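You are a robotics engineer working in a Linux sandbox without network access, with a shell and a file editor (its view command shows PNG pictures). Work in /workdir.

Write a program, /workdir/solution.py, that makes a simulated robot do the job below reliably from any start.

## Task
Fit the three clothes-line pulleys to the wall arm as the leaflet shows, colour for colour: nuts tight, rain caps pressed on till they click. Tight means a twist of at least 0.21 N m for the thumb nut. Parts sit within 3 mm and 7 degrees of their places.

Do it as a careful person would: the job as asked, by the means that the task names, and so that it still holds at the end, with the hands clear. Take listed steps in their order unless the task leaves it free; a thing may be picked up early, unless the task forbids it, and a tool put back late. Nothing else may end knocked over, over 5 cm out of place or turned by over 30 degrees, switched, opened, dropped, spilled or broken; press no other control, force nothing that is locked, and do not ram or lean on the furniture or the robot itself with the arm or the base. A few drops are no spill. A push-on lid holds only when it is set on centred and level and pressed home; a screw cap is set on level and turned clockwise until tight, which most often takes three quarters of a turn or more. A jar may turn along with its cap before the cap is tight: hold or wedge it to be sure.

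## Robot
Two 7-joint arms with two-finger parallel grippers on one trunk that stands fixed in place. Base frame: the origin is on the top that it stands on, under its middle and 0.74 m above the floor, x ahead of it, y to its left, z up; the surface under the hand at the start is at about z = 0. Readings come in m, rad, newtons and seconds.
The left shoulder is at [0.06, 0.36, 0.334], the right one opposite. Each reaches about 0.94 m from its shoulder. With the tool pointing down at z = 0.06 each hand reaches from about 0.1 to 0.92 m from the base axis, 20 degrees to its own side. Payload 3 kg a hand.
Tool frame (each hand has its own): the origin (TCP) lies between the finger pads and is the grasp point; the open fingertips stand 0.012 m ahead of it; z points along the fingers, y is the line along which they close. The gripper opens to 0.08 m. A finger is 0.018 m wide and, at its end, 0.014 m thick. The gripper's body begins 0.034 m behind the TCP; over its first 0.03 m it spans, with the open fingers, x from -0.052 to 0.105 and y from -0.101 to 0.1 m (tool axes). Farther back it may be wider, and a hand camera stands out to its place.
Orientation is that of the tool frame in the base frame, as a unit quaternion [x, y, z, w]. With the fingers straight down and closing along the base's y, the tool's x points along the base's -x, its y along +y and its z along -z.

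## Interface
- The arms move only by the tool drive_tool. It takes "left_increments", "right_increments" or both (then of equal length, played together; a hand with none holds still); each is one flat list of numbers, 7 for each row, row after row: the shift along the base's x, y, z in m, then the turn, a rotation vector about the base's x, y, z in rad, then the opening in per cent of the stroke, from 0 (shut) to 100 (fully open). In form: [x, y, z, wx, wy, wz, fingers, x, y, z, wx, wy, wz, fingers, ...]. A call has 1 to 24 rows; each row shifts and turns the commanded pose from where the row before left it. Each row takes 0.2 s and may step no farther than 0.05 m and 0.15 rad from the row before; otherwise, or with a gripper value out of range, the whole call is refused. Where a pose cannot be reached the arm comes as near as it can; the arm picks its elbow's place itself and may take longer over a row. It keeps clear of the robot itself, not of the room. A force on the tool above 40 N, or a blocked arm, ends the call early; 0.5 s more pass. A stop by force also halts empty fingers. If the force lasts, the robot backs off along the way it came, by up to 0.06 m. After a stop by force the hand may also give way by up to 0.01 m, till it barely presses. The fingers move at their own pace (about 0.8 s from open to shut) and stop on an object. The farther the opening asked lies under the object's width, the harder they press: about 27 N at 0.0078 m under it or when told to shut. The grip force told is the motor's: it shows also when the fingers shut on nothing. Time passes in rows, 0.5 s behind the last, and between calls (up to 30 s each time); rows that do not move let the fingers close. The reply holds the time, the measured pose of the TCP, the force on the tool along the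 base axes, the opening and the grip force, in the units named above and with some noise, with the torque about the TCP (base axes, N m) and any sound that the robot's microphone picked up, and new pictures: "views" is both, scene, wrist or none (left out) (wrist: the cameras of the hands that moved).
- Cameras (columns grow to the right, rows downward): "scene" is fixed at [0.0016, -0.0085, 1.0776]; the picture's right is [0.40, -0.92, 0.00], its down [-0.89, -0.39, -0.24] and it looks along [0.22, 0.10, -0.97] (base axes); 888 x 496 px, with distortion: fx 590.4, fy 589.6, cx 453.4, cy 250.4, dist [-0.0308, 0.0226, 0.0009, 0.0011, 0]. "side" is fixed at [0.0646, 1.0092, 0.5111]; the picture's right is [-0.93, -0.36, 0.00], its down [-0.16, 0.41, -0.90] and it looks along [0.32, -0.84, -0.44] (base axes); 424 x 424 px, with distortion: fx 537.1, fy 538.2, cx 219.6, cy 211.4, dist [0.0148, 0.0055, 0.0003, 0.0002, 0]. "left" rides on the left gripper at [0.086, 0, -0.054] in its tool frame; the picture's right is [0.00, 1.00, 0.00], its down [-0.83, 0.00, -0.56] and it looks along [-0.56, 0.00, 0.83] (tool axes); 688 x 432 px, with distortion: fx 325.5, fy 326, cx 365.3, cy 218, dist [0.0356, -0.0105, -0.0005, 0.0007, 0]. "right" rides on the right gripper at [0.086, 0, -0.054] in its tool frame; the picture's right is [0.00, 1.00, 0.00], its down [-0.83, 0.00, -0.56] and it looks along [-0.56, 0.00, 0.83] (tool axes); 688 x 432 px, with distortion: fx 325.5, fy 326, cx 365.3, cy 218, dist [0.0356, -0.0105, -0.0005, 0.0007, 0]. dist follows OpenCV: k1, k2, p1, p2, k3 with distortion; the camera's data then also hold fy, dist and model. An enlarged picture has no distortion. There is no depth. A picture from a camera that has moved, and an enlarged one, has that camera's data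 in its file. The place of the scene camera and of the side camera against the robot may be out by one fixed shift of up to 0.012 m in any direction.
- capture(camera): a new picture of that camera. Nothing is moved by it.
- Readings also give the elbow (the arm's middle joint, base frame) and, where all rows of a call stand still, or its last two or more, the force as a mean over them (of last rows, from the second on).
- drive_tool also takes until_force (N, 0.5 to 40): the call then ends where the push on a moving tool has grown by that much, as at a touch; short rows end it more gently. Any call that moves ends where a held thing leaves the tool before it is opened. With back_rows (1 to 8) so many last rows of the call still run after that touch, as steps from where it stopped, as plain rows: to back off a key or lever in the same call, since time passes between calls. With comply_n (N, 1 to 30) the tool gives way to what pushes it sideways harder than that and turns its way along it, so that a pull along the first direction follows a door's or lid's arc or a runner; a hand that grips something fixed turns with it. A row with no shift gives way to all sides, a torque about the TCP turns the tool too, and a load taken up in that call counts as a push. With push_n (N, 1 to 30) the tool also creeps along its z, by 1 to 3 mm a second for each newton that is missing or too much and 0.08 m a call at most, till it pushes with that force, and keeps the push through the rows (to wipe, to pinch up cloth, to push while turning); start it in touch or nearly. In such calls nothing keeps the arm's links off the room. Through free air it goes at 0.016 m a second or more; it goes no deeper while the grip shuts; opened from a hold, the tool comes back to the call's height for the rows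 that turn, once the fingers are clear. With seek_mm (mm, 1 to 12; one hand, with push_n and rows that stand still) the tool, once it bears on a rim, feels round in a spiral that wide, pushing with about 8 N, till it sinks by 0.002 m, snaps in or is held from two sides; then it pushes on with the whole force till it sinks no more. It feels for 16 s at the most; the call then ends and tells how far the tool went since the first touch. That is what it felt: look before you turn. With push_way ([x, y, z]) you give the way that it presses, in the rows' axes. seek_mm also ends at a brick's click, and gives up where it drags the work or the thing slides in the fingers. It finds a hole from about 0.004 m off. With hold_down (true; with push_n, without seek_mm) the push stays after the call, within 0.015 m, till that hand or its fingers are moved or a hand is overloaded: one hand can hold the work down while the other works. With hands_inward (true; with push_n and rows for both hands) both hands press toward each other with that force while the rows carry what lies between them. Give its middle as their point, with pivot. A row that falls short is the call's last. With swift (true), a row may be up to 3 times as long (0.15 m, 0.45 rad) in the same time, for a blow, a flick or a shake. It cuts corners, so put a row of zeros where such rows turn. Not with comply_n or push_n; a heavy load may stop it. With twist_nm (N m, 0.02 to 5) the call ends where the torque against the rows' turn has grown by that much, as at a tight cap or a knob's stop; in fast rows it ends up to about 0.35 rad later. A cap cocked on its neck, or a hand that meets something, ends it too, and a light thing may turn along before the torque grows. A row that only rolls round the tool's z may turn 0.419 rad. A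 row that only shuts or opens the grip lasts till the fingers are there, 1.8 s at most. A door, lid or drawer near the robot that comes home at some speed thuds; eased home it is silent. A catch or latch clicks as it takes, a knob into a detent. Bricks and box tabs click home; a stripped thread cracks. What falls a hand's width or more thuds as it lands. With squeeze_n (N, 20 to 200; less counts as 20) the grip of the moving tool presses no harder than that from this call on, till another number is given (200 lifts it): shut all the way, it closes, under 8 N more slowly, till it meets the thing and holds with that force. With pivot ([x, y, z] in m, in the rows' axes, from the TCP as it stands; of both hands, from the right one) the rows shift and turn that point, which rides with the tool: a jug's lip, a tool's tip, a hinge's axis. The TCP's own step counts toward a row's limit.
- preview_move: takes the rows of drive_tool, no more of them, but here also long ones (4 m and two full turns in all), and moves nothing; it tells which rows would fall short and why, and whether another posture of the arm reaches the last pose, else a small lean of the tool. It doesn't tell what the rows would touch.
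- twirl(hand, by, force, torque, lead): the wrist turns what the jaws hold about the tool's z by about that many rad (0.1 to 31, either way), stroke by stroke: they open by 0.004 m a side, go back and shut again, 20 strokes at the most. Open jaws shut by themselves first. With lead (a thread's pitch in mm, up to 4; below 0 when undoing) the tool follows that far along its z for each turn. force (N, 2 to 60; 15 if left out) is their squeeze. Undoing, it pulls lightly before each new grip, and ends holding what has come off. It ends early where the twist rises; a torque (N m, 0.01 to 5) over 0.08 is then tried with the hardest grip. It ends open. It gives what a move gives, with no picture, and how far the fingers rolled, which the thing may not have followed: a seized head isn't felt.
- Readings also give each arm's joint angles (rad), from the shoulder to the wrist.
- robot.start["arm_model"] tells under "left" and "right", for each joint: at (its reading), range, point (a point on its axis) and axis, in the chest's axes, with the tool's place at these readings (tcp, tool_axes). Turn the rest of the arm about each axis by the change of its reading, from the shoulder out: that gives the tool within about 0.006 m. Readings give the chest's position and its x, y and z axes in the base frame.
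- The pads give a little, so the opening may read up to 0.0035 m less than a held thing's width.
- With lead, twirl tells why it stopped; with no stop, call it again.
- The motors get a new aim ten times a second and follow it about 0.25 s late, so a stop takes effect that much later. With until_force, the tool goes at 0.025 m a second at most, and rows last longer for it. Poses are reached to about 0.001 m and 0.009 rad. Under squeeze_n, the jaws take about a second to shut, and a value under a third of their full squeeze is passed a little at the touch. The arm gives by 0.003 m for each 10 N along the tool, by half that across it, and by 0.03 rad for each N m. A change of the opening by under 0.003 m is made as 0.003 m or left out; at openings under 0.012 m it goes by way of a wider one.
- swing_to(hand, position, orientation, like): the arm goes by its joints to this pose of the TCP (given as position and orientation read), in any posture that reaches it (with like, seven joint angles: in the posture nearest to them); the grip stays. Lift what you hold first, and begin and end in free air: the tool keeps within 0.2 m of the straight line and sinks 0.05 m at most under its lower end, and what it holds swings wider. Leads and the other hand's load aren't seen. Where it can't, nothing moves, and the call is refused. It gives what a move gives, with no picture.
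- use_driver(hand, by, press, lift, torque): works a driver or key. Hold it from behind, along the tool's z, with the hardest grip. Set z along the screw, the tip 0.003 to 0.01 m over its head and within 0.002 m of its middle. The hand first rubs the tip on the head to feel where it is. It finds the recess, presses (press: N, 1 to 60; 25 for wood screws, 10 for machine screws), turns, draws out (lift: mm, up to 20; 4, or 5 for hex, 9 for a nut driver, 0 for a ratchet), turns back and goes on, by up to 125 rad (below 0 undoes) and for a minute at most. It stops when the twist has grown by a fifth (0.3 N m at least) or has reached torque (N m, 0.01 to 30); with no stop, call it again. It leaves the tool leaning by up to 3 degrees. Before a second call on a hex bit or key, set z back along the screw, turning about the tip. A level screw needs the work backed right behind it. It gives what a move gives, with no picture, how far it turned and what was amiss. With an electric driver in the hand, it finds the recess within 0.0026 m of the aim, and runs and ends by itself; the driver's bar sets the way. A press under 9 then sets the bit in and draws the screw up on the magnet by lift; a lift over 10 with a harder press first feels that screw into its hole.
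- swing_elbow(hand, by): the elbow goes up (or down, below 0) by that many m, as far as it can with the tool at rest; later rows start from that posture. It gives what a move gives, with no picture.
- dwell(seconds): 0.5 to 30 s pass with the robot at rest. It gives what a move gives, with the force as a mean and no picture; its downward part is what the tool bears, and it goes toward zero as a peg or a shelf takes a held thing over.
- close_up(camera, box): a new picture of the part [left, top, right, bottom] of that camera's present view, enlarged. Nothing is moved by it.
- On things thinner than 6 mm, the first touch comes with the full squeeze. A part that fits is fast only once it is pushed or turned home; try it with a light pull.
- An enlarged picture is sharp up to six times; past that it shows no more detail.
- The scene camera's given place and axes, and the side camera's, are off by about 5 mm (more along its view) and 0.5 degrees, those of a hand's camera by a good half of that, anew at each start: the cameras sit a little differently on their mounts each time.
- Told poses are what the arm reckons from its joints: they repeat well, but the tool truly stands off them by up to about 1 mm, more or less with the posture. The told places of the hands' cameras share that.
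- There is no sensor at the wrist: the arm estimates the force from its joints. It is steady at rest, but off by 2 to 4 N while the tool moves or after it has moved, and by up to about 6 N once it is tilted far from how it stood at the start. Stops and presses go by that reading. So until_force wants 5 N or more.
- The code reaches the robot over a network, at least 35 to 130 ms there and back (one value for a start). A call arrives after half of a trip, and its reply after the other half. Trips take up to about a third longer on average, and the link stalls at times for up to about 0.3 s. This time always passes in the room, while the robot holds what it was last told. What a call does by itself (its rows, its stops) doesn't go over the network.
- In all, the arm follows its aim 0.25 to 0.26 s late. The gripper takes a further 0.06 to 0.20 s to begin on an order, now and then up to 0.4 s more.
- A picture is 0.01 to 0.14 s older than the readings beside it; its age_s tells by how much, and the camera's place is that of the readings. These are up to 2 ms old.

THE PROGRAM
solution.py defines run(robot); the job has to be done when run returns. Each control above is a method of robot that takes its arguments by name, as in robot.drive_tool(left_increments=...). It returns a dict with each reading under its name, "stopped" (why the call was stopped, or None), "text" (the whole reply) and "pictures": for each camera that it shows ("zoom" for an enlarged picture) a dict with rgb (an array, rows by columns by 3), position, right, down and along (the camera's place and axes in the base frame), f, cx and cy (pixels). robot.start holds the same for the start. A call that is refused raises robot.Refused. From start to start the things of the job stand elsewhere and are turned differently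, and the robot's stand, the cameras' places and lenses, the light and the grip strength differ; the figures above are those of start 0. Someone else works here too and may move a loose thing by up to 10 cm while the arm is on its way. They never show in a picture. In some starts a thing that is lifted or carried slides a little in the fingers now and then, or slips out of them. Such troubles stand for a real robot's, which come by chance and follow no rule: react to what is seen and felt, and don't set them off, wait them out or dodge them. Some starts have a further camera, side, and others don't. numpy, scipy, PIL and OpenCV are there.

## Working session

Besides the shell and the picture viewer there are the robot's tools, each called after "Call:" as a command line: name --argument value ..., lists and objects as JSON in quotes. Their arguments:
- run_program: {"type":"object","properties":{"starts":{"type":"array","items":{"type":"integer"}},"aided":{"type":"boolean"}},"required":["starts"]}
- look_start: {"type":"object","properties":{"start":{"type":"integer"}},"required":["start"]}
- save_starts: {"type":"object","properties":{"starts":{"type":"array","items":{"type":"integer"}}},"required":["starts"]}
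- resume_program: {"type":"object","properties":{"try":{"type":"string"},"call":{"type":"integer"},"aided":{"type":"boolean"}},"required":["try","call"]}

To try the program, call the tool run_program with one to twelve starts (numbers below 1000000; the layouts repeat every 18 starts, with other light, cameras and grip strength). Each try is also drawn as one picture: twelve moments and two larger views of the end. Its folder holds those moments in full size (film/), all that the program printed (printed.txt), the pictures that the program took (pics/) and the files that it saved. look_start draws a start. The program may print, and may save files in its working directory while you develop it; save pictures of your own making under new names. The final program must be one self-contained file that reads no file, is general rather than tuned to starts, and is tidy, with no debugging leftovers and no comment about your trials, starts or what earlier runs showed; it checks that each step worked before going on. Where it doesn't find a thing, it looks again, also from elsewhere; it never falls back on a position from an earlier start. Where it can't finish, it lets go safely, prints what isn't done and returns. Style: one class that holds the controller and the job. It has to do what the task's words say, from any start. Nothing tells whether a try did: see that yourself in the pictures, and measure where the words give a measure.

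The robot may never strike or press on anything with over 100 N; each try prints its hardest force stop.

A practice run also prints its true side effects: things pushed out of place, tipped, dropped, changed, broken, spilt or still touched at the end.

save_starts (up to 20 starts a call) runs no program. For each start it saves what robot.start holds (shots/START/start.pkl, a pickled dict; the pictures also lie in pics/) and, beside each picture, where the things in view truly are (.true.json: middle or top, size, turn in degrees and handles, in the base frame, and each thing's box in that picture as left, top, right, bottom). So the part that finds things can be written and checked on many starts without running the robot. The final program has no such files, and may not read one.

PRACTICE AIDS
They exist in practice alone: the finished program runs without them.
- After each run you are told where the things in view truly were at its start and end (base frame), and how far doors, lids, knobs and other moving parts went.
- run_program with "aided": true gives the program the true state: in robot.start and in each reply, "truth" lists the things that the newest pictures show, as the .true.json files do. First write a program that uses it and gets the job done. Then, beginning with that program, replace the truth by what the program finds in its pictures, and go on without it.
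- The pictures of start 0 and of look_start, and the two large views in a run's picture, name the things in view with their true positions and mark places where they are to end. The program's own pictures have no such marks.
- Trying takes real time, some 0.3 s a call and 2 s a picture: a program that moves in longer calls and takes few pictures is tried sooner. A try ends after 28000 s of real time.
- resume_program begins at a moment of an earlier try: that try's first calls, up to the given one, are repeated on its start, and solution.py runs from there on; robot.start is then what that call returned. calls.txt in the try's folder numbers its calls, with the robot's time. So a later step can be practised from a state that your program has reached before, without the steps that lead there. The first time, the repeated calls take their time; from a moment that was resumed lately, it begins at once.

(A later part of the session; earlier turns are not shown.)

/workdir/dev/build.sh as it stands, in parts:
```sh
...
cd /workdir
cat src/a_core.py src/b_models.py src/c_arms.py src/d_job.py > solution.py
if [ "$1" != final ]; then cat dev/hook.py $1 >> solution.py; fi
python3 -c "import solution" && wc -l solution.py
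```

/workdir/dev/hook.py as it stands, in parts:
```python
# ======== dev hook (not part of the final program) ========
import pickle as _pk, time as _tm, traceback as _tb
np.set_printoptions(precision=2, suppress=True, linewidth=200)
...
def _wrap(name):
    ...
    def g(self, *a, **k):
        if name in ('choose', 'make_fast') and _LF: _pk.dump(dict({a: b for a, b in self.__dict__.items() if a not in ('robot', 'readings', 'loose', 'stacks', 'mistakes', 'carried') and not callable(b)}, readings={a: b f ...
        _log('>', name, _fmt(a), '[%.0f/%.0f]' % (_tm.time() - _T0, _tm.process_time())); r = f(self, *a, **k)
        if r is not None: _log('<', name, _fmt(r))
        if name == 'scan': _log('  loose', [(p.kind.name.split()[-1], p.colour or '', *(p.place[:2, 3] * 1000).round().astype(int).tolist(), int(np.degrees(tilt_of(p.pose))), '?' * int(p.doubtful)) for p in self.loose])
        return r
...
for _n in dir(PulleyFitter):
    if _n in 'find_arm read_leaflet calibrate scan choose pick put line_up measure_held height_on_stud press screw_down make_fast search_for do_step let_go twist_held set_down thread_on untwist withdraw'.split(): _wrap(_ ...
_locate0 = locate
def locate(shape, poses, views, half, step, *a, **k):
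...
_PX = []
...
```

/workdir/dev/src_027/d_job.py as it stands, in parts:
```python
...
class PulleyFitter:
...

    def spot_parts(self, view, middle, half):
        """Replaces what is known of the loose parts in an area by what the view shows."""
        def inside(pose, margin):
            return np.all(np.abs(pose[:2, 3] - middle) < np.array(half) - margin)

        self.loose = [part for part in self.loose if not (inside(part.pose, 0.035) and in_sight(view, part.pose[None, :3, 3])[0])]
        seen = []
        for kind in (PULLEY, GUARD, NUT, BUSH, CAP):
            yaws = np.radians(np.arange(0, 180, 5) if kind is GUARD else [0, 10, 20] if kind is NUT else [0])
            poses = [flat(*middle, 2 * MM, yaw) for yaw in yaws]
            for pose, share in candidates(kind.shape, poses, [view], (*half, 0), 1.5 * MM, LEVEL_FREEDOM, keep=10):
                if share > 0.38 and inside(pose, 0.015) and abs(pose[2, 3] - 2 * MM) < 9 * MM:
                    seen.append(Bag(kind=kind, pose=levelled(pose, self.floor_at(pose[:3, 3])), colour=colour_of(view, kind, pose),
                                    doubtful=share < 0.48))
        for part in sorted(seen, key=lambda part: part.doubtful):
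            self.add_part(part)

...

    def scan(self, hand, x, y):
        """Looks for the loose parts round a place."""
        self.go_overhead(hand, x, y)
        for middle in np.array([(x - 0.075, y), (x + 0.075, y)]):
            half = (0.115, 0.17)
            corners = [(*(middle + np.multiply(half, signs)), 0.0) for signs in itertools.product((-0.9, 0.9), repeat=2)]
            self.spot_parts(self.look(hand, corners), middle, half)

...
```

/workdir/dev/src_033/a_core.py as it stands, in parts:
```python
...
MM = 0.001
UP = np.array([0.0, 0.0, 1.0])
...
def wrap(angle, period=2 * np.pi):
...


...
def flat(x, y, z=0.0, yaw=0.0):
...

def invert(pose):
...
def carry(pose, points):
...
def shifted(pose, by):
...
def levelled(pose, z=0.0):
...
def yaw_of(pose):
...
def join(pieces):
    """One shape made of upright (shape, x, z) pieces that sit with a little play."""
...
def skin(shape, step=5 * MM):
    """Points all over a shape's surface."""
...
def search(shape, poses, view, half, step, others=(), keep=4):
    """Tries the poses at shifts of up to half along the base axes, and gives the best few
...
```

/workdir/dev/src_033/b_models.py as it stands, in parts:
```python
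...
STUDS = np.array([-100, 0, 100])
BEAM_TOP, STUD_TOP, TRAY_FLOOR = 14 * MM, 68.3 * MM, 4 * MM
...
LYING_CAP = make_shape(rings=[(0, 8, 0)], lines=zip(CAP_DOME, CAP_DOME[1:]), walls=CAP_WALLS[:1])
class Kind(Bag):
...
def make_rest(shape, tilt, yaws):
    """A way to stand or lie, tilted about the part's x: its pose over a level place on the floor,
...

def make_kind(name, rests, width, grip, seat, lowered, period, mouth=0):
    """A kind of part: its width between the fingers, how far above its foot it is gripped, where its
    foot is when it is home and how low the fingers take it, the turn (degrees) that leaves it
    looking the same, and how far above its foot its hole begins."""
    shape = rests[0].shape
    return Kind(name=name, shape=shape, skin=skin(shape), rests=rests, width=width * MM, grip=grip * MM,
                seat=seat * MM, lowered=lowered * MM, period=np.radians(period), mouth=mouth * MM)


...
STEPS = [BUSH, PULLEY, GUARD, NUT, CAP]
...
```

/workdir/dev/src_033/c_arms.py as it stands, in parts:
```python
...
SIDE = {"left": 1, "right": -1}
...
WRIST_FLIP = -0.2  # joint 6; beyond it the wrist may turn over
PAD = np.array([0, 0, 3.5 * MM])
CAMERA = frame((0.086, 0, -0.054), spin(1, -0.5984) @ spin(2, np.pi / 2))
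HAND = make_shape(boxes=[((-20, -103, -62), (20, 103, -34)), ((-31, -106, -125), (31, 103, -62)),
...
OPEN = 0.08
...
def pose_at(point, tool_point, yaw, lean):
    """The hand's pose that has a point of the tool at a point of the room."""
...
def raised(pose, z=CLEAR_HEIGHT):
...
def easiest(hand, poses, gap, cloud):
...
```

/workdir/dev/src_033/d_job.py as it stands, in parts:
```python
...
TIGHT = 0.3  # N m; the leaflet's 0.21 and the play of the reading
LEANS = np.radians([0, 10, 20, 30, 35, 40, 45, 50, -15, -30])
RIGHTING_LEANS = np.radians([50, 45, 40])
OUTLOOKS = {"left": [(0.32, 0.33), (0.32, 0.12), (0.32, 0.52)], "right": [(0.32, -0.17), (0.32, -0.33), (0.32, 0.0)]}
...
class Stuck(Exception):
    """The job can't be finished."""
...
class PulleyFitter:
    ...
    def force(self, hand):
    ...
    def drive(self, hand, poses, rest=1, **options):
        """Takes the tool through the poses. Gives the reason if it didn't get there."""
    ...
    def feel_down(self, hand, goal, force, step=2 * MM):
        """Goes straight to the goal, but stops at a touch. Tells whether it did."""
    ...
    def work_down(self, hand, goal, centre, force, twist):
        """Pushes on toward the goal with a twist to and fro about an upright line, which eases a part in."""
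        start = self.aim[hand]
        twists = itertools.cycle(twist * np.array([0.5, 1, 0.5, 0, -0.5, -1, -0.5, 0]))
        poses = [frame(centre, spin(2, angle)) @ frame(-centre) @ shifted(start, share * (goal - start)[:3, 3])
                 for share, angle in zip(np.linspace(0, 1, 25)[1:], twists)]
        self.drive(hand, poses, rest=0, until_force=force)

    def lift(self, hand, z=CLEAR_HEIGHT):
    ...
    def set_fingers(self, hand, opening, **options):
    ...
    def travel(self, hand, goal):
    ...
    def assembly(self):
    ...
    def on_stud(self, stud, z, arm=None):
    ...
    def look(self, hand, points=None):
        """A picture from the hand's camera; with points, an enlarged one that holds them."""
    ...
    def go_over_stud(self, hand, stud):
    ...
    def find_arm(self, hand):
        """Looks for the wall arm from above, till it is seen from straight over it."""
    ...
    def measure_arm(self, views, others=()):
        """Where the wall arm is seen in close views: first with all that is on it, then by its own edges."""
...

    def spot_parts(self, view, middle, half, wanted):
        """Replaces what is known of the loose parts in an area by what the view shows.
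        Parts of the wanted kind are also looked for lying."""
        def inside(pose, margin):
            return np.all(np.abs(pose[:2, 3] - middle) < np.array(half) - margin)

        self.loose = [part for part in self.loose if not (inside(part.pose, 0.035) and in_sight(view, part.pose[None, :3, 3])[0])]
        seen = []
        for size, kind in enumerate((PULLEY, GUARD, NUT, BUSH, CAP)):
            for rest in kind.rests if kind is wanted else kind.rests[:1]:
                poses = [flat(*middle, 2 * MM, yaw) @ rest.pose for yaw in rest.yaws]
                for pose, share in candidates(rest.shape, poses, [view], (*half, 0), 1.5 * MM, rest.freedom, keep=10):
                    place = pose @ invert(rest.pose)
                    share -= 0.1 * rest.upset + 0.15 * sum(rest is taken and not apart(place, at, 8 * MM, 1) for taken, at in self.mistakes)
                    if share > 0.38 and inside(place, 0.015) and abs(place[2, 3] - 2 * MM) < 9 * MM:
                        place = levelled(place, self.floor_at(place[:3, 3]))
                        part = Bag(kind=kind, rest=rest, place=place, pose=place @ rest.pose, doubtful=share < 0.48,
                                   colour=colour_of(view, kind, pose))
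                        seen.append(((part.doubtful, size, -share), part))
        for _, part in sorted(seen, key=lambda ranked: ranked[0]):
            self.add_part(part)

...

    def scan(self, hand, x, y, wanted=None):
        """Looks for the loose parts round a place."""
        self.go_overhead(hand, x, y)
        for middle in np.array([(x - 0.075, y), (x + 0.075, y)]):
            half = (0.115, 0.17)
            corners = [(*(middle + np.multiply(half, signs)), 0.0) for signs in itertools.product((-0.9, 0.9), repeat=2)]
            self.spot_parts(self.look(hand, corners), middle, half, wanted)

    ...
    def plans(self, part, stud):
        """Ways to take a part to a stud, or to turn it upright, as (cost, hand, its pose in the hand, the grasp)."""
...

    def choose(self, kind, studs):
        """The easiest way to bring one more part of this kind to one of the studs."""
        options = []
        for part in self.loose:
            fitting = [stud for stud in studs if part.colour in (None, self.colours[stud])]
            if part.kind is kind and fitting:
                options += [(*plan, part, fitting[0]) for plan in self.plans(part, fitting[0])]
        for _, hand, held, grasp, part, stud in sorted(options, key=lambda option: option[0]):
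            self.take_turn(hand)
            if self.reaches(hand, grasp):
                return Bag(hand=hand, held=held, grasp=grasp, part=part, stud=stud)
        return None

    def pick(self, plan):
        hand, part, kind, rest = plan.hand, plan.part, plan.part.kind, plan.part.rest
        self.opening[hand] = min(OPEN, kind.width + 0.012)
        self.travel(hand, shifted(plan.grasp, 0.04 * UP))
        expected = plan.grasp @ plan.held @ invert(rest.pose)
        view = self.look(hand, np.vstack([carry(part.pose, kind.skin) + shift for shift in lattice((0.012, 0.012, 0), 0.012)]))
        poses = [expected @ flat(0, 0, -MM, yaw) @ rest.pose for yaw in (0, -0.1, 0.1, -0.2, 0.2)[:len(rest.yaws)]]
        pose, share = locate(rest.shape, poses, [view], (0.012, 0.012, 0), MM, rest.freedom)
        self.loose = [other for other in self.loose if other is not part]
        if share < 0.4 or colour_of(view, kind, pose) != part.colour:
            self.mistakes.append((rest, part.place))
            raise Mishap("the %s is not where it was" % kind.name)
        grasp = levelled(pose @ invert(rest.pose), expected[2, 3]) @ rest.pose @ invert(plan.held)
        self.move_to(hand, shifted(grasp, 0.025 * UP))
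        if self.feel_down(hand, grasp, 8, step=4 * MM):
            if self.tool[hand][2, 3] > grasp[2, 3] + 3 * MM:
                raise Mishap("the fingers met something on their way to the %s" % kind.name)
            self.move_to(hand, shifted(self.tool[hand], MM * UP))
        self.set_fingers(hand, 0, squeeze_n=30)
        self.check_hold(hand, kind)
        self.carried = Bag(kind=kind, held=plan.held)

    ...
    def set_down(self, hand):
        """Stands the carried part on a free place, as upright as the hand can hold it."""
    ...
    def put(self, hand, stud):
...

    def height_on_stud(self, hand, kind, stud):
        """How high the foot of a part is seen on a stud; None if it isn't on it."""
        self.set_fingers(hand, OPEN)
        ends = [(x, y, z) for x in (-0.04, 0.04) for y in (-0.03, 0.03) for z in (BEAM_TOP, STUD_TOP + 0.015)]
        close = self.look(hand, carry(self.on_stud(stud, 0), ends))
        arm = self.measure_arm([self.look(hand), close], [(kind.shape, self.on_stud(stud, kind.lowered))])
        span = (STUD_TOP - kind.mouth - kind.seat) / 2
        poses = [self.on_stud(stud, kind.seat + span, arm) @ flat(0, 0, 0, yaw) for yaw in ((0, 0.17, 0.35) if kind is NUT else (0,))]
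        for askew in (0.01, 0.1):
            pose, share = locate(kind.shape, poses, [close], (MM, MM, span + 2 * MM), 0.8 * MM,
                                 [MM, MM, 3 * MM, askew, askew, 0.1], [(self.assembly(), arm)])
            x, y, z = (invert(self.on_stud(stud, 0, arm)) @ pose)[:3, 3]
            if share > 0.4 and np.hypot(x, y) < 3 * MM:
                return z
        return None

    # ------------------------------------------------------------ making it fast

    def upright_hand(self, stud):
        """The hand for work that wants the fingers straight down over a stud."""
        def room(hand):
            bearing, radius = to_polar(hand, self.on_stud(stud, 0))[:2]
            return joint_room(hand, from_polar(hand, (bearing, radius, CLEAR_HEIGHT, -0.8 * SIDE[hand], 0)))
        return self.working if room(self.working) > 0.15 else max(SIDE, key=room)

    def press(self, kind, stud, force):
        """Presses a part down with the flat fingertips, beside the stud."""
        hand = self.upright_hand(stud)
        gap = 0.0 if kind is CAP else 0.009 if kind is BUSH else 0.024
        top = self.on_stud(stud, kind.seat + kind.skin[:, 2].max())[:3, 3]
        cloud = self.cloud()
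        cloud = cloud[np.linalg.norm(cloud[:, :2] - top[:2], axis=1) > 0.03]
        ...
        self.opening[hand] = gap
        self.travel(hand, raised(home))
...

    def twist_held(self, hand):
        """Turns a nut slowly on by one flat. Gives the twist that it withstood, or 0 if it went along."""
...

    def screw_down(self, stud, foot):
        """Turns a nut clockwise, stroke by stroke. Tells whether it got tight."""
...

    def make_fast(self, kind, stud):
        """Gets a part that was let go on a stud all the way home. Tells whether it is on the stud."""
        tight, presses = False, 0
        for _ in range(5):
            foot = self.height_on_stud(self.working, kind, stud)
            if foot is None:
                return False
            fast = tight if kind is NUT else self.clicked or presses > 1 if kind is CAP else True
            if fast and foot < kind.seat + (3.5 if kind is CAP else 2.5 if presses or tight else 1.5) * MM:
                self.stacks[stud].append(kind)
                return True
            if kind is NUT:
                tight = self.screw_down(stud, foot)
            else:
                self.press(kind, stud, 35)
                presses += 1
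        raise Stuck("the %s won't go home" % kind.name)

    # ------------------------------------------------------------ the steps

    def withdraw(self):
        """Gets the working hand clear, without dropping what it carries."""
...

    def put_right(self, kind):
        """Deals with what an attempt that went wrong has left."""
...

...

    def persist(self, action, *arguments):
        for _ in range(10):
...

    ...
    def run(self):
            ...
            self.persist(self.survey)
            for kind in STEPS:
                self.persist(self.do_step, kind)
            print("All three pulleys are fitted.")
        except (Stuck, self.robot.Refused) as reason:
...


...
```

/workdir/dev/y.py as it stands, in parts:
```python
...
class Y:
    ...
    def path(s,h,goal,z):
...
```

```bash
cd /workdir; grep -h "until_force': 35" runs/033_start*/log.txt | cut -c1-135 | awk '{$1="";$2="";print}' ; grep -c "seek_mm" runs/033_start*/log.txt; grep -h -A1 -B1 seek_mm runs/033_start*/log.txt | cut -c1-170 | head -60
```

```text
  l n24 d[-0.5 0. -8.3] w0.00 g11 {'until_force': 35} -> [338.9 35.3 50.2] F [1.6, -1.0, 19.4] Tz 0.1 gap 9.7 0.2
  r n24 d[ -0.5 0.3 -21.8] w0.00 g30 {'until_force': 35} -> [338.9 238.7 48.1] F [-0.6, -2.0, 16.1] Tz -0.04 gap 24.8 0.2
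  l n24 d[ 0.4 -0.4 -23.8] w0.00 g30 {'until_force': 35} -> [339.1 137.5 48. ] F [-4.3, 4.1, 25.3] Tz 0.16 gap 24.8 0.2
  r n24 d[ 0.2 -0.6 -9.1] w0.00 g0 {'until_force': 35} -> [341.3 232.5 89.1] F [-3.4, -1.7, 18.5] Tz -0.1 gap 0.0 12.8
  r n24 d[-0.3 -0.1 -9. ] w0.00 g0 {'until_force': 35} -> [341. 232.7 89. ] F [-2.2, -4.4, 18.5] Tz -0.12 gap 0.0 18.4
  r n24 d[ 0.3 -1.1 -8.9] w0.00 g0 {'until_force': 35} -> [339.9 132.2 88.2] F [-5.0, -2.4, 22.1] Tz 0.03 gap 0.0 17.6 ['h
  l n24 d[ -0.1 -0.3 -24.3] w0.00 g30 {'until_force': 35} -> [287.1 63.4 48.2] F [-2.6, 5.9, 25.0] Tz -0.05 gap 24.5 0.1
  r n24 d[ 0.4 0.3 -23.9] w0.00 g30 {'until_force': 35} -> [286.5 264.8 49.8] F [-4.0, -6.5, 21.1] Tz 0.17 gap 24.1 0.7
  r n24 d[ -0.7 -0.7 -19.7] w0.00 g30 {'until_force': 35} -> [286.9 164.8 48.4] F [-0.1, -1.6, 20.1] Tz -0.1 gap 23.9 0.2
  l n24 d[ -0.3 -0.4 -22.8] w0.00 g30 {'until_force': 35} -> [285.4 44.8 48. ] F [0.4, 6.5, 21.5] Tz -0.16 gap 24.1 0.4
  r n24 d[ 0.2 0.1 -21.4] w0.00 g30 {'until_force': 35} -> [285. 246.4 49.8] F [-2.8, -4.9, 23.4] Tz 0.15 gap 24.6 0.6
  r n24 d[ -0.5 -1. -20.4] w0.00 g30 {'until_force': 35} -> [284.9 145.7 48.3] F [-1.0, -0.3, 19.8] Tz 0.08 gap 24.4 0.5
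  r n24 d[-0.5 -0.6 -9.2] w0.00 g0 {'until_force': 35} -> [282.9 240.9 88.4] F [-2.7, -4.1, 19.1] Tz 0.11 gap 0.0 21.9 ['h
  l n24 d[ -1. 0.1 -21.3] w0.00 g30 {'until_force': 35} -> [336.2 44.8 48.4] F [1.1, 3.4, 22.0] Tz -0.05 gap 24.0 0.6
  r n24 d[ 0.6 0.2 -21.5] w0.00 g30 {'until_force': 35} -> [335.4 245.7 48.3] F [-1.6, -3.8, 18.1] Tz 0.18 gap 24.2 0.9
  l n24 d[ 0.4 0.3 -21.7] w0.00 g30 {'until_force': 35} -> [336.6 144.7 48.2] F [-4.2, 1.7, 25.3] Tz -0.07 gap 24.1 0.2
  r n24 d[-0.7 -0.9 -9.1] w0.00 g0 {'until_force': 35} -> [337.1 239. 89.2] F [1.2, -2.1, 17.7] Tz 0.09 gap 0.0 21.9
  r n24 d[ 0.3 0.5 -9.1] w0.00 g0 {'until_force': 35} -> [336.1 237.7 88.4] F [-3.0, -3.3, 15.8] Tz 0.13 gap 0.0 22.4 ['h
  r n24 d[ 0.7 -0.1 -20.5] w0.00 g30 {'until_force': 35} -> [290.8 182.6 48.2] F [-6.1, -2.4, 20.0] Tz 0.05 gap 24.3 0.1
  l n24 d[ 0.6 -0.2 -23.2] w0.00 g30 {'until_force': 35} -> [286.4 -18.9 48.2] F [-4.1, 3.7, 23.0] Tz 0.02 gap 23.8 0.4
  l n24 d[ -0.6 0. -16.8] w0.00 g30 {'until_force': 35} -> [289.3 80.4 48. ] F [-0.8, 3.1, 26.1] Tz -0.01 gap 24.0 0.6
  r n24 d[ -0.8 0.5 -24.1] w0.00 g30 {'until_force': 35} -> [283.8 197.3 48.5] F [-2.5, -6.2, 18.1] Tz 0.11 gap 24.5 0.3
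  l n24 d[ 0.2 -0.5 -20.3] w0.00 g30 {'until_force': 35} -> [285.9 -4.1 48.2] F [-2.3, 3.4, 24.4] Tz 0.0 gap 24.3 0.2
  l n24 d[ -0.6 -0.3 -24.9] w0.00 g30 {'until_force': 35} -> [284.5 95.9 48.1] F [-0.2, 4.5, 30.1] Tz -0.04 gap 24.3 0.0
  l n24 d[ 0. 0.1 -8.6] w0.00 g11 {'until_force': 35} -> [328.6 37.7 50.3] F [-0.2, 1.4, 22.5] Tz 0.13 gap 9.9 0.2
  r n24 d[ 0.1 -0.6 -22. ] w0.00 g30 {'until_force': 35} -> [359.1 238.2 48.3] F [1.3, 0.3, 16.5] Tz 0.1 gap 24.0 0.3
  l n24 d[ 0.5 -0.8 -24.2] w0.00 g30 {'until_force': 35} -> [327.7 39.5 48.5] F [-1.0, 3.9, 22.0] Tz -0.01 gap 24.0 0.8
  l n24 d[ 0.1 -0.1 -22.3] w0.00 g30 {'until_force': 35} -> [342.7 137.9 48.5] F [-0.3, 2.3, 25.2] Tz -0.12 gap 24.0 0.0
  l n24 d[ 0.6 -0.2 -22. ] w0.00 g30 {'until_force': 35} -> [351. 59.5 48.2] F [-4.7, 7.4, 22.6] Tz 0.07 gap 24.1 0.1
  r n24 d[ 0. 0.1 -23.6] w0.00 g30 {'until_force': 35} -> [341.5 260.5 48.8] F [-0.9, -7.4, 15.9] Tz -0.26 gap 24.1 0.9
  l n24 d[ 0.6 0. -23. ] w0.00 g30 {'until_force': 35} -> [346.3 159.6 48.3] F [-5.8, 7.9, 26.3] Tz 0.04 gap 23.8 0.8
  l n24 d[ 0.3 -1.1 -21.4] w0.00 g30 {'until_force': 35} -> [345.9 43.4 47.8] F [-2.7, 7.4, 23.5] Tz 0.17 gap 23.9 0.6
  r n24 d[ 0.5 -0.3 -21.5] w0.00 g30 {'until_force': 35} -> [340.2 244.3 48.2] F [-3.1, -4.9, 15.0] Tz -0.05 gap 24.5 0.8
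  l n24 d[ 0.8 -0.8 -21.1] w0.00 g30 {'until_force': 35} -> [342.2 143.5 47.8] F [-0.6, 5.0, 20.3] Tz 0.17 gap 24.2 0.1
  r n24 d[-0.4 -0.6 -9.3] w0.00 g0 {'until_force': 35} -> [344.4 140.6 88.5] F [-2.1, -4.9, 18.0] Tz -0.19 gap 0.0 10.1 ['
  l n24 d[ 0.4 0.1 -21.5] w0.00 g30 {'until_force': 35} -> [335.3 45.3 48.1] F [-2.9, 2.3, 21.9] Tz -0.14 gap 23.9 0.3
  r n24 d[ 0.6 0.1 -66.1] w0.00 g30 {'until_force': 35} -> [335. 245.9 57. ] F [-1.3, -1.1, -1.1] Tz -0.02 gap 23.9 0.0
  r n24 d[ 0.1 -0.1 -11.1] w0.00 g30 {'until_force': 35} -> [334.6 246. 50. ] F [-4.2, -7.5, 17.7] Tz -0.11 gap 23.9 0.8
  l n24 d[ 0.5 -0.1 -22.3] w0.00 g30 {'until_force': 35} -> [335.6 144.9 48.2] F [-2.7, 0.5, 25.9] Tz -0.18 gap 24.2 0.4
  l n24 d[ 0. -0.7 -21.5] w0.00 g30 {'until_force': 35} -> [341.7 134.9 48.3] F [-0.7, 5.4, 24.7] Tz -0.04 gap 23.8 0.8
  l n24 d[ 0.2 -1. -22.6] w0.00 g30 {'until_force': 35} -> [346. -64.4 48.5] F [-6.1, 8.3, 22.6] Tz -0.05 gap 24.0 0.5
  l n24 d[ 0.6 -0.7 -25.9] w0.00 g30 {'until_force': 35} -> [342.8 35.6 48.7] F [-6.8, 8.7, 26.0] Tz 0.01 gap 24.0 0.4
  r n24 d[ 0.4 0.2 -13.9] w0.00 g30 {'until_force': 35} -> [346.7 -61.9 55.9] F [0.2, 2.7, 27.8] Tz -0.15 gap 25.5 0.0
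  r n24 d[ -0.4 -0.2 -11.8] w0.00 g30 {'until_force': 35} -> [344.8 -64. 55.7] F [-2.2, 1.5, 33.0] Tz 0.25 gap 24.5 3.8
  r n24 d[ 0.2 0. -11.7] w0.00 g30 {'until_force': 35} -> [345.1 -62.8 55.6] F [3.7, 5.2, 28.4] Tz 0.11 gap 24.8 0.6
  r n24 d[ 0. -0.6 -23.1] w0.00 g30 {'until_force': 35} -> [291. 156.8 49.3] F [-1.2, -0.6, 21.6] Tz 0.1 gap 23.7 0.2
  l n24 d[ 0.8 0.2 -20.7] w0.00 g30 {'until_force': 35} -> [290.2 -44.4 48.1] F [-3.6, 3.7, 19.0] Tz -0.1 gap 23.9 0.3
  l n24 d[ 1.5 -0.7 -20.5] w0.00 g30 {'until_force': 35} -> [290.2 55.6 48.3] F [-6.0, 6.5, 24.1] Tz 0.03 gap 23.9 0.5
runs/033_start37/log.txt:0
runs/033_start41/log.txt:2
runs/033_start43/log.txt:0
runs/033_start45/log.txt:2
runs/033_start49/log.txt:0
runs/033_start50/log.txt:2
runs/033_start53/log.txt:0
runs/033_start54/log.txt:0
runs/033_start56/log.txt:0
runs/033_start57/log.txt:0
runs/033_start58/log.txt:0
runs/033_start64/log.txt:0
   #233 t425 r n9 d[ 0.  0. -8.] w0.00 g0 {'until_force': 7} -> [285.6 260.1  82. ] F [0.7, -0.1, 2.0] Tz 0.04 gap 29.3 28.4 stopped in row 8 (right hand): the force on t
   #234 t430 r n2 d[0. 0. 0.] w0.00 g0 {'push_n': 8, 'seek_mm': 3, 'push_way': [0, 0, -1]} -> [285.8 262.4  62.4] F [0.6, 1.7, 1.9] Tz 0.04 gap 29.3 28.3 stopped in row 2
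< thread_on True
--
   #385 t713 r n9 d[ 0.  0. -8.] w0.00 g0 {'until_force': 7} -> [285.7  61.3  82.2] F [-1.9, 0.7, 0.2] Tz 0.33 gap 29.3 28.4 stopped in row 9 (right hand): the force on t
   #386 t732 r n2 d[0. 0. 0.] w0.00 g0 {'push_n': 8, 'seek_mm': 3, 'push_way': [0, 0, -1]} -> [281.7  61.8  62.9] F [-3.0, -7.4, 11.6] Tz 0.09 gap 29.1 28.0  
< thread_on True
--
   #309 t560 r n10 d[ 0.  0. -8.] w0.00 g0 {'until_force': 7} -> [334.7 140.1  82.5] F [0.8, -0.1, 1.5] Tz 0.14 gap 29.2 29.1 stopped in row 8 (right hand): the force on 
   #310 t563 r n2 d[0. 0. 0.] w0.00 g0 {'push_n': 8, 'seek_mm': 3, 'push_way': [0, 0, -1]} -> [334.7 141.4  62.8] F [0.4, 0.0, 1.6] Tz 0.28 gap 29.2 29.0 stopped in row 2
< thread_on True
--
   #557 t962 r n9 d[ 0.  0. -8.] w0.00 g0 {'until_force': 7} -> [333.2 136.9  81.2] F [-1.0, 0.1, 1.2] Tz 0.25 gap 14.6 29.2 stopped in row 9 (right hand): the force on t
   #558 t980 r n2 d[0. 0. 0.] w0.00 g0 {'push_n': 8, 'seek_mm': 3, 'push_way': [0, 0, -1]} -> [333.9 139.7  75.2] F [-7.8, -0.5, 8.7] Tz 0.25 gap 14.6 29.0  
   #559 t983 r n16 d[  0.    0.  -14.1] w0.00 g0 {'until_force': 28} -> [333.4 139.2  73.2] F [-1.8, -2.5, 2.4] Tz 0.13 gap 14.6 29.2 stopped in row 16 (right hand): the 
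--
   #185 t351 r n10 d[ 0.  0. -8.] w0.00 g0 {'until_force': 7} -> [281.5 196.6  69.4] F [-0.8, 0.5, -0.2] Tz 0.09 gap 69.8 28.8 stopped in row 8 (right hand): the force on
   #186 t357 r n2 d[0. 0. 0.] w0.00 g0 {'push_n': 8, 'seek_mm': 3, 'push_way': [0, 0, -1]} -> [283.4 195.3  39.3] F [0.6, -1.1, 0.3] Tz -0.12 gap 69.8 29.1 stopped in row
   #187 t358 r n3 d[ 0.   0.  -2.6] w0.00 g0 {'until_force': 9} -> [283.5 195.6  39.2] F [0.1, -2.3, 4.7] Tz -0.12 gap 69.8 28.7  
--
   #204 t385 r n9 d[ 0.  0. -8.] w0.00 g0 {'until_force': 7} -> [283.1  95.9  69.8] F [-0.2, -1.3, 2.1] Tz 0.07 gap 69.8 28.5 stopped in row 7 (right hand): the force on 
   #205 t390 r n2 d[0. 0. 0.] w0.00 g0 {'push_n': 8, 'seek_mm': 3, 'push_way': [0, 0, -1]} -> [284.5  95.6  40.1] F [1.9, -0.3, 0.1] Tz 0.02 gap 69.8 29.2 stopped in row 
< thread_on True
```

```bash
cd /workdir; grep -h "< twist_held" runs/033_start*/log.txt | awk '{printf "%s ",$3}'; echo; for s in 37 41 43 45 49 50 53 54 56 57 64; do echo $s $(grep -c "heard: .*snap" runs/033_start$s/log.txt) $(grep -o "\['heard[^]]*\]" runs/033_start$s/log.txt | sort | uniq -c | tr '\n' ' '); done; grep -h "locate measure_arm" runs/033_start*/log.txt | grep -o "share [0-9.]*" | sort | awk '{print $2}' | head -40 | tr '\n' ' '; echo; for w in pick measure_held height_on_stud find_arm calibrate read_leaflet spot_tray; do echo $w $(grep -h "locate $w" runs/033_start*/log.txt | grep -o "share [0-9.]*" | sort | awk '{print $2}' | head -12); done
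```

```text
0.0000 0.3800 0.0000 0.0000 0.4600 0.3000 0.5800 0.0000 0.4100 0.0000 0.3600 0.3800 0.0000 0.4300 0.0000 0.0000 0.3300 0.0000 0.4700 0.0000 0.0000 0.0000 0.6300 0.0000 0.0000 0.5200 0.0000 0.3400 0.5100 0.0000 0.4700 0.5500 0.4500 0.4100 0.4200 0.3700 0.4500 0.6300 0.0000 0.5300 0.4800 0.3100 0.0000 0.4700 0.4500 0.3900 0.0000 0.2800 0.4200 0.4100 0.6100 0.3300 0.4700 
37 2 2 ['heard: snap']
41 3 3 ['heard: snap']
43 3 3 ['heard: snap']
45 3 3 ['heard: snap']
49 3 3 ['heard: snap']
50 3 3 ['heard: snap']
53 3 3 ['heard: snap']
54 3 3 ['heard: snap']
56 3 3 ['heard: snap']
57 3 3 ['heard: snap']
64 3 3 ['heard: snap']
0.39 0.39 0.40 0.41 0.42 0.43 0.43 0.44 0.44 0.45 0.54 0.55 0.55 0.55 0.56 0.57 0.58 0.59 0.59 0.59 0.59 0.60 0.60 0.60 0.60 0.61 0.61 0.61 0.62 0.62 0.62 0.62 0.62 0.62 0.62 0.62 0.62 0.63 0.63 0.63 
pick 0.01 0.45 0.54 0.56 0.58 0.58 0.58 0.59 0.61 0.62 0.62 0.62
measure_held 0.01 0.03 0.18 0.30 0.35 0.36 0.37 0.45 0.46 0.49 0.51 0.52
height_on_stud 0.52 0.53 0.56 0.59 0.60 0.62 0.62 0.64 0.65 0.66 0.66 0.67
find_arm 0.63 0.65 0.65 0.65 0.65 0.66 0.67 0.67 0.71 0.72 0.79 0.80
calibrate 0.61 0.67 0.75 0.77 0.78 0.79 0.80 0.81 0.81 0.81 0.84 0.85
read_leaflet 0.70 0.74 0.83 0.88 0.88 0.90 0.92 0.97 0.98 0.98 0.99 0.99
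spot_tray 0.50 0.58 0.59 0.60 0.62 0.64 0.73 0.75 0.77 0.79 0.79 0.82
```

```bash
cd /workdir; python3 - <<'E'
import re,glob
for f in sorted(glob.glob('/workdir/runs/033_start*/log.txt'))[:6]:
    L=open(f).read().splitlines()
    for i,l in enumerate(L):
        if l.startswith('> twist_held'):
            seg=L[i+1:i+15];T=[float(re.search(r'Tz (\S+)',s).group(1)) for s in seg];G=[float(re.search(r'gap (\S+)',s).group(1)) for s in seg];Fg=re.search(r'gap \S+ (\S+)',seg[0]).group(1)
            print(f[-10:-8],l.split()[2][1],Fg,' '.join('%5.2f'%t for t in T),'| gap %.1f %.1f'%(min(G),max(G)),L[i+15].split()[-1])
E
```

```text
37 r 24.7  0.03  0.01  0.06  0.04 -0.01 -0.03  0.01  0.01  0.07  0.02 -0.06  0.03 -0.02 -0.01 | gap 29.0 29.0 0.0000
37 r 24.2  0.33  0.14  0.17  0.14  0.00 -0.04  0.14  0.22  0.20  0.25  0.31  0.34  0.32  0.17 | gap 28.5 29.3 0.3800
37 r 23.5  0.04 -0.04 -0.01 -0.05 -0.20 -0.15 -0.09 -0.05 -0.06 -0.04  0.05  0.02 -0.16 -0.02 | gap 29.3 29.3 0.0000
37 r 24.1 -0.15 -0.16 -0.12 -0.03  0.00 -0.02 -0.04  0.09  0.01  0.01  0.04  0.09  0.07  0.01 | gap 29.3 29.3 0.0000
37 r 24.7  0.25  0.21  0.26  0.31  0.23  0.33  0.22  0.01  0.05  0.37  0.47  0.47  0.27  0.21 | gap 28.5 29.3 0.4600
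37 r 24.1  0.15  0.11  0.18  0.03  0.04  0.18  0.33  0.33  0.15  0.17  0.12  0.19  0.15  0.24 | gap 28.5 29.3 0.3000
41 r 28.0  0.11  0.20  0.16  0.20  0.24  0.38  0.26  0.28 -0.02  0.05  0.13 -0.13  0.15  0.45 | gap 28.5 29.3 0.5800
41 r 28.1 -0.10 -0.18 -0.14 -0.05 -0.04  0.03  0.09  0.24  0.08  0.02  0.13 -0.04 -0.12 -0.07 | gap 28.7 28.7 0.0000
41 r 25.9  0.19  0.27  0.29  0.22  0.10  0.28  0.13  0.05  0.11  0.15  0.05  0.20  0.21  0.46 | gap 28.5 29.1 0.4100
41 r 28.2 -0.04  0.01  0.06 -0.10  0.06  0.15  0.12  0.09  0.05  0.16  0.09  0.27  0.20  0.20 | gap 28.7 28.7 0.0000
41 r 26.3  0.22  0.20  0.21  0.21  0.13  0.05  0.03  0.01  0.00  0.25  0.29  0.32  0.36  0.32 | gap 28.5 29.1 0.3600
43 r 23.7  0.44  0.43  0.43  0.42  0.33  0.28  0.28  0.27  0.18  0.17  0.18  0.31  0.55  0.34 | gap 28.6 29.2 0.3800
43 r 26.4  0.13  0.12  0.05  0.09  0.13  0.23  0.09  0.20  0.10  0.11  0.12  0.15  0.18  0.02 | gap 28.6 28.8 0.0000
43 r 22.4  0.41  0.38  0.20  0.31  0.38  0.24  0.29  0.32  0.10  0.27  0.33  0.42  0.36  0.53 | gap 28.6 29.4 0.4300
43 r 27.1  0.12  0.12  0.21  0.15  0.08  0.03  0.14  0.16  0.15  0.14  0.13  0.19  0.16  0.14 | gap 29.0 29.0 0.0000
43 r 26.6  0.12  0.14  0.13  0.02  0.01  0.16  0.15  0.09  0.11  0.17  0.10  0.09  0.07  0.06 | gap 29.0 29.0 0.0000
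43 r 25.4  0.31  0.37  0.25  0.26  0.19  0.16  0.24  0.45  0.41  0.49  0.42  0.26  0.37  0.31 | gap 28.6 29.4 0.3300
45 r 29.0  0.19  0.22  0.23  0.11  0.16  0.05  0.09  0.06  0.11  0.17  0.15  0.21  0.22  0.17 | gap 28.8 28.8 0.0000
45 r 29.0  0.35  0.37  0.51  0.50  0.41  0.33  0.42  0.41  0.33  0.27  0.34  0.09  0.40  0.56 | gap 28.6 29.2 0.4700
45 r 28.9  0.25  0.08  0.26  0.20  0.11  0.17  0.29  0.16  0.05  0.15  0.13  0.06  0.23  0.18 | gap 28.9 28.9 0.0000
45 r 28.8  0.33  0.08  0.02  0.21  0.20  0.07  0.16  0.09  0.03  0.08  0.14  0.12  0.27  0.09 | gap 29.2 29.2 0.0000
45 r 29.4  0.16  0.20  0.16  0.22  0.26  0.22  0.18  0.23  0.32  0.28  0.21  0.18  0.21  0.16 | gap 29.2 29.2 0.0000
45 r 29.0  0.51  0.70  0.73  0.73  0.44  0.62  0.51  0.36  0.36  0.27  0.10  0.36  0.63  0.50 | gap 28.6 29.2 0.6300
45 r 29.2  0.35  0.26  0.15  0.22  0.07  0.29  0.19  0.14  0.12  0.19  0.28  0.27  0.27  0.21 | gap 29.2 29.2 0.0000
45 r 28.9  0.17  0.24  0.30  0.47  0.19  0.16  0.18  0.21  0.23  0.20  0.28  0.23  0.25  0.32 | gap 28.9 28.9 0.0000
45 r 29.0  0.51  0.56  0.37  0.34  0.47  0.31  0.34  0.27  0.38  0.61  0.79  0.61  0.56  0.52 | gap 28.6 29.2 0.5200
49 r 23.5  0.14  0.21  0.26  0.12  0.26  0.22  0.22  0.24  0.25  0.26  0.32  0.27  0.21  0.15 | gap 28.8 28.8 0.0000
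49 r 24.0  0.60  0.49  0.48  0.50  0.59  0.35  0.44  0.34  0.35  0.40  0.26  0.36  0.48  0.51 | gap 28.5 29.3 0.3400
49 r 23.8  0.63  0.51  0.42  0.25  0.25  0.26  0.19  0.26  0.15  0.47  0.57  0.66  0.58  0.52 | gap 28.5 29.3 0.5100
49 r 24.0  0.27  0.21  0.20  0.12  0.23  0.28  0.31  0.20  0.27  0.15  0.26  0.27  0.13  0.27 | gap 29.3 29.3 0.0000
49 r 24.0  0.29  0.42  0.34  0.35  0.57  0.61  0.62  0.74  0.75  0.76  0.57  0.51  0.74  0.46 | gap 28.5 29.3 0.4700
50 r 28.7  0.54  0.41  0.29  0.13  0.17  0.08  0.35  0.50  0.63  0.56  0.47  0.49  0.41  0.42 | gap 28.5 29.1 0.5500
50 r 28.3  0.12  0.37  0.39  0.57  0.42  0.39  0.39  0.39  0.18  0.21  0.21  0.24  0.30  0.44 | gap 28.5 29.1 0.4500
50 r 29.2  0.58  0.67  0.50  0.43  0.35  0.33  0.31  0.37  0.30  0.29  0.26  0.36  0.57  0.62 | gap 28.5 29.1 0.4100
```

```bash
cd /workdir; python3 - <<'E'
p='src/d_job.py'; s=open(p).read()
def rep(old,new):
    global s
    assert s.count(old)==1,(s.count(old),old)
    s=s.replace(old,new)
def between(a,b,new):
    global s
    i=s.index(a);j=s.index(b,i);s=s[:i]+new+s[j:]
rep('''        """Pushes on toward the goal with a twist to and fro about an upright line, which eases a part in."""''',
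    '''        """Pushes on toward the goal with a twist to and fro about an upright line, which eases a part in.
        Tells whether it came to push with that force."""''')
rep("        self.drive(hand, poses, rest=0, until_force=force)\n","        return self.drive(hand, poses, rest=0, until_force=force) is not None\n")
between("    def choose(self, kind, studs):","        for _, hand, held, grasp, part, stud in",'''    def choose(self, kind, parts, studs):
        """The easiest way to bring one of the parts of this kind to one of the studs."""
        options = []
        for part in parts:
            fitting = [stud for stud in studs if part.colour in (None, self.colours[stud])]
            if part.kind is kind and fitting:
                options += [(*plan, part, fitting[0]) for plan in self.plans(part, fitting[0])]
''')
rep("(0.012, 0.012, 0), MM, rest.freedom)\n","(0.012, 0.012, 0), MM, rest.freedom, [(self.assembly(), self.arm)])\n")
between("    def height_on_stud(","    # ------------------------------------------------------------ making it fast",'''    def see_on_stud(self, hand, kind, stud):
        """The pose of a part on a stud, from the table under that stud; None if it isn't on it."""
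        self.set_fingers(hand, OPEN)
        ends = [(x, y, z) for x in (-0.04, 0.04) for y in (-0.03, 0.03) for z in (BEAM_TOP, STUD_TOP + 0.015)]
        close = self.look(hand, carry(self.on_stud(stud, 0), ends))
        arm = self.measure_arm([self.look(hand), close], [(kind.shape, self.on_stud(stud, kind.lowered))])
        span = (STUD_TOP - kind.mouth - kind.seat) / 2
        poses = [self.on_stud(stud, kind.seat + span, arm) @ flat(0, 0, 0, yaw) for yaw in kind.rests[0].yaws]
        for askew in (0.05 if kind is GUARD else 0.01, 0.1):
            pose, share = locate(kind.shape, poses, [close], (MM, MM, span + 2 * MM), 0.8 * MM,
                                 [MM, MM, 3 * MM, askew, askew, 0.1], [(self.assembly(), arm)])
            pose = invert(self.on_stud(stud, 0, arm)) @ pose
            if share > 0.4 and np.linalg.norm(pose[:2, 3]) < 3 * MM:
                return pose
        return None

''')
between("    def press(self","    def twist_held",'''    def press(self, kind, stud, foot):
        """Presses a part down with the flat fingertips, beside the stud. Tells whether it did so with full force."""
        hand = self.upright_hand(stud)
        gap = 0.0 if kind is CAP else 0.009 if kind is BUSH else 0.024
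        top = self.on_stud(stud, kind.seat + kind.height)[:3, 3]
        cloud = self.cloud()
        cloud = cloud[np.linalg.norm(cloud[:, :2] - top[:2], axis=1) > 0.03]
        poses = [pose_at(top, FINGERTIP, yaw, 0) for yaw in np.radians(np.arange(0, 360, 15))]
        home = easiest(hand, poses, gap, cloud)[1]
        self.opening[hand] = gap
        self.travel(hand, raised(home))
        self.feel_down(hand, shifted(home, (foot - kind.seat + 2 * MM) * UP), 15, step=4 * MM)
        firm = self.work_down(hand, shifted(home, -0.018 * UP), top, PRESS, 0.25)
        self.lift(hand)
        return firm

    def put_again(self, kind, stud, pose):
        """Takes a part that sits badly off its stud and puts it on anew."""
        place = self.on_stud(stud, 0) @ levelled(pose, pose[2, 3])
        part = Bag(kind=kind, rest=kind.rests[0], place=place, pose=place, doubtful=False, colour=None)
        plan = self.choose(kind, [part], [stud])
        if plan is None:
            raise Stuck("the %s sits badly and can't be reached" % kind.name)
        self.pick(plan)
        self.feel_down(plan.hand, raised(self.aim[plan.hand]), 15, step=4 * MM)
        self.put(plan.hand, stud)

''')
between("    def make_fast(","    # ------------------------------------------------------------ the steps",'''    def make_fast(self, kind, stud):
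        """Gets a part that was let go on a stud all the way home. Tells whether it is on the stud."""
        tight, firm_presses = False, 0
        for _ in range(6):
            pose = self.see_on_stud(self.working, kind, stud)
            if pose is None:
                return False
            foot = carry(pose, kind.skin)[:, 2].max() - kind.height
            fast = {NUT: tight, CAP: self.clicked or firm_presses > 1, GUARD: abs(wrap(yaw_of(pose), np.pi)) < 0.05}
            if fast.get(kind, True) and foot < kind.seat + kind.slack + MM * firm_presses:
                self.stacks[stud].append(kind)
                return True
            if kind is NUT:
                tight = self.screw_down(stud, foot)
            elif kind is GUARD:
                self.put_again(kind, stud, pose)
            else:
                firm_presses = min(2, firm_presses + self.press(kind, stud, foot))
        raise Stuck("the %s won't go home" % kind.name)

''')
between("    def put_right(","    def persist(",'''    def next_kind(self):
        return next((kind for kind in STEPS if any(kind not in stack for stack in self.stacks)), None)

    def put_right(self):
        """Deals with what an attempt that went wrong has left."""
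        if self.begun is not None:
            self.find_arm(self.working)
        if self.carried:
            self.set_down(self.working)
            if self.begun is not None and self.stacks[self.begun][-1:] == [GUARD]:
                self.stacks[self.begun].pop()  # it may have left its slots, so it is checked again
            else:
                self.begun = None
        if self.begun is not None:
            self.go_over_stud(self.working, self.begun)
            if not self.make_fast(STEPS[len(self.stacks[self.begun])], self.begun):
                self.unclear.append(self.on_stud(self.begun, 0)[:2, 3])
            self.begun = None
        while self.unclear:
            self.scan(self.working, *self.unclear[-1])
            self.unclear.pop()

    def search_for(self, kind, studs):
        for hand in sorted(SIDE, key=lambda hand: hand != self.working):
            for x, y in OUTLOOKS[hand]:
                self.scan(hand, x, y)
                plan = self.choose(kind, self.loose, studs)
                if plan:
                    return plan
        raise Stuck("no %s can be found and reached" % kind.name)

    def fit_parts(self, count):
        """Goes on, in the leaflet's order, till so many parts are home."""
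        for _ in range(7):
            self.put_right()
            if sum(map(len, self.stacks)) >= count:
                return
            kind = self.next_kind()
            studs = [stud for stud, stack in enumerate(self.stacks) if kind not in stack]
            plan = self.choose(kind, self.loose, studs) or self.search_for(kind, studs)
            self.unclear = [plan.part.place[:2, 3]]
            self.pick(plan)
            if plan.part.rest.upset:
                self.unclear = []
                continue
            self.begun, self.clicked = plan.stud, False
            self.put(plan.hand, plan.stud)
            if self.make_fast(kind, plan.stud):
                self.begun, self.unclear = None, []
        raise Stuck("too many attempts with one part")

''')
rep('''            for kind in STEPS:
                self.persist(self.do_step, kind)
''','''            for done in range(len(STUDS) * len(STEPS)):
                self.persist(self.fit_parts, done + 1)
''')
rep("    def spot_parts(self, view, middle, half, wanted):","    def spot_parts(self, view, middle, half):")
rep("        Parts of the wanted kind are also looked for lying.","        Parts of the kind that is needed next are also looked for lying.")
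rep("kind.rests if kind is wanted else","kind.rests if kind is self.next_kind() else")
rep('''    def scan(self, hand, x, y, wanted=None):
        """Looks for the loose parts round a place."""
''','''    def scan(self, hand, x, y):
        """Looks for the loose parts round a place."""
        self.opening[hand] = OPEN
''')
rep("middle, half, wanted)","middle, half)")
rep("LEANS = np.radians([0,","PRESS = 30  # N\nLEANS = np.radians([0,")
open(p,'w').write(s)

p='src/c_arms.py'; s=open(p).read()
rep("PAD = np.array([0, 0, 3.5 * MM])\n","PAD, FINGERTIP = 3.5 * MM * UP, 12 * MM * UP  # in the tool's frame\n")
open(p,'w').write(s)

p='src/b_models.py'; s=open(p).read()
between("def make_kind(","STEPS =",'''def make_kind(name, rests, width, grip, seat, slack, lowered, period, mouth=0):
    """A kind of part: its width between the fingers, how far above its foot it is gripped, where its
    foot is when it is home, how much higher it may then seem, how low the fingers take it, the turn
    (degrees) that leaves it looking the same, and how far above its foot its hole begins."""
    points = skin(rests[0].shape)
    return Kind(name=name, shape=rests[0].shape, skin=points, height=points[:, 2].max(), rests=rests,
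                width=width * MM, grip=grip * MM, seat=seat * MM, slack=slack * MM, lowered=lowered * MM,
                period=np.radians(period), mouth=mouth * MM)


BUSH = make_kind("axle bush", [make_rest(BUSH, 0, [0]), make_rest(BUSH, 106, range(0, 360, 10))],
                 width=15, grip=18.5, seat=14, slack=1.7, lowered=14, period=15)
PULLEY = make_kind("pulley", [make_rest(PULLEY, 0, [0])],
                   width=58, grip=10, seat=18, slack=0.3, lowered=26, period=15)
GUARD = make_kind("line guard", [make_rest(GUARD, 0, range(0, 180, 5)), make_rest(GUARD, 90, range(0, 360, 5)),
                                 make_rest(GUARD, 180, range(0, 180, 5))],
                  width=70, grip=27, seat=9, slack=2, lowered=9, period=180, mouth=29)
NUT = make_kind("thumb nut", [make_rest(NUT, 0, [0, 10, 20])],
                width=29, grip=10.5, seat=41, slack=2.5, lowered=48, period=30)
CAP = make_kind("rain cap", [make_rest(CAP, 0, [0]), make_rest(LYING_CAP, 90, range(0, 360, 10))],
                width=16, grip=11.5, seat=59.5, slack=3, lowered=59.5, period=15)
''')
open(p,'w').write(s)

p='dev/hook.py'; s=open(p).read()
s=s.replace("height_on_stud press","see_on_stud put_again press").replace(" do_step "," fit_parts ").replace("middle, half, wanted)","middle, half)")
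s=s.replace("if name in ('choose', 'make_fast') and _LF","if name in ('choose', 'make_fast') and _LF and not _os.path.exists('state_%d.pkl' % _PX[0].n)").replace("import pickle as _pk,","import os as _os, pickle as _pk,")
open(p,'w').write(s)
E
cat > dev/x/exp.py <<'E'
STATE='/workdir/runs/033_start58/state_213.pkl'
def experiment(f):
    f.make_fast(GUARD,2);f.begun=None;f.unclear=[];print([len(s) for s in f.stacks])
E
dev/build.sh dev/x/exp.py; ls runs/033_start58/ | grep "state_2[0-4]"; grep -n "scan\|spot" src/d_job.py
```

```text
1435 solution.py
state_213.pkl
state_237.pkl
205:    def spot_tray(self, view):
285:    def spot_parts(self, view, middle, half):
315:    def scan(self, hand, x, y):
322:            self.spot_parts(self.look(hand, corners), middle, half)
333:                tray = self.spot_tray(self.look(hand))
335:                    self.scan(hand, *tray[:2, 3])
422:        spots = lattice((0.11, 0.4), 0.02) + (0.33, self.arm[1, 3])
423:        free = cKDTree(cloud[:, :2]).query(spots)[0] - np.hypot(*kind.skin[:, :2].T).max()
424:        awkward = 0.01 / np.clip(free, 1e-6, 0.05) + 4 * np.abs(np.linalg.norm(spots - SHOULDER[hand][:2], axis=1) - 0.45)
425:        spots = [spots[i] for i in np.argsort(awkward)[:30:3] if free[i] > 0.01]
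429:            poses = [hand_pose((*spot, self.floor_at((*spot, 0)) - low), yaw, lean) for spot in spots for yaw in np.arange(12) * np.pi / 6]
661:            self.scan(self.working, *self.unclear[-1])
667:                self.scan(hand, x, y)
```

Call:
resume_program --try "033_start58" --call 213

```text
start 58: the program ran to its end; ended at 385 s after 6 calls; force stops 0; side effects: none; picture: runs/034_start58/film.png
truly, at the start (base frame, m): wall arm middle [0.342, 0.06, 0.034], turned -89.0 degrees; axle bush middle [0.231, 0.328, 0.016], turned -89.0 degrees; green pulley middle [0.413, 0.419, 0.013], turned -89.0 degrees; line guard middle [0.226, -0.219, 0.02], turned 2.0 degrees; axle bush middle [0.323, 0.33, 0.016], turned -89.0 degrees; red pulley middle [0.229, 0.415, 0.013], turned -89.0 degrees; line guard middle [0.325, -0.215, 0.02], turned 2.0 degrees; axle bush middle [0.415, 0.333, 0.016], turned -89.0 degrees; blue pulley middle [0.321, 0.417, 0.013], turned -89.0 degrees; line guard middle [0.424, -0.211, 0.02], turned 2.0 degrees; thumb nut middle [0.235, -0.278, 0.011], turned -88.0 degrees; rain cap middle [0.238, -0.332, 0.013], turned -88.0 degrees; thumb nut middle [0.327, -0.275, 0.011], turned -88.0 degrees; rain cap middle [0.33, -0.329, 0.013], turned -88.0 degrees; thumb nut middle [0.419, -0.271, 0.011], turned -88.0 degrees; rain cap middle [0.421, -0.325, 0.013], turned -88.0 degrees
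truly, at the end (base frame, m): wall arm middle [0.341, 0.06, 0.034], turned -89.0 degrees; axle bush middle [0.344, -0.065, 0.026], turned -118.0 degrees; green pulley middle [0.34, 0.134, 0.027], turned 176.0 degrees; line guard middle [0.341, -0.065, 0.029], turned -88.0 degrees; axle bush middle [0.342, 0.035, 0.026], turned 171.0 degrees; red pulley middle [0.342, 0.034, 0.027], turned -137.0 degrees; line guard middle [0.342, 0.035, 0.025], turned -89.0 degrees; axle bush middle [0.339, 0.135, 0.026], turned -154.0 degrees; blue pulley middle [0.344, -0.066, 0.027], turned 165.0 degrees; line guard middle [0.339, 0.134, 0.025], turned -89.0 degrees; thumb nut middle [0.235, -0.278, 0.011], turned -88.0 degrees; rain cap middle [0.238, -0.332, 0.013], turned -88.0 degrees; thumb nut middle [0.327, -0.275, 0.011], turned -88.0 degrees; rain cap middle [0.33, -0.329, 0.013], turned -88.0 degrees; thumb nut middle [0.419, -0.271, 0.011], turned -88.0 degrees; yellow spares tray middle [0.327, -0.267, 0.007], turned -88.0 degrees
<run_path>.Mishap: the line guard is not where it was
```

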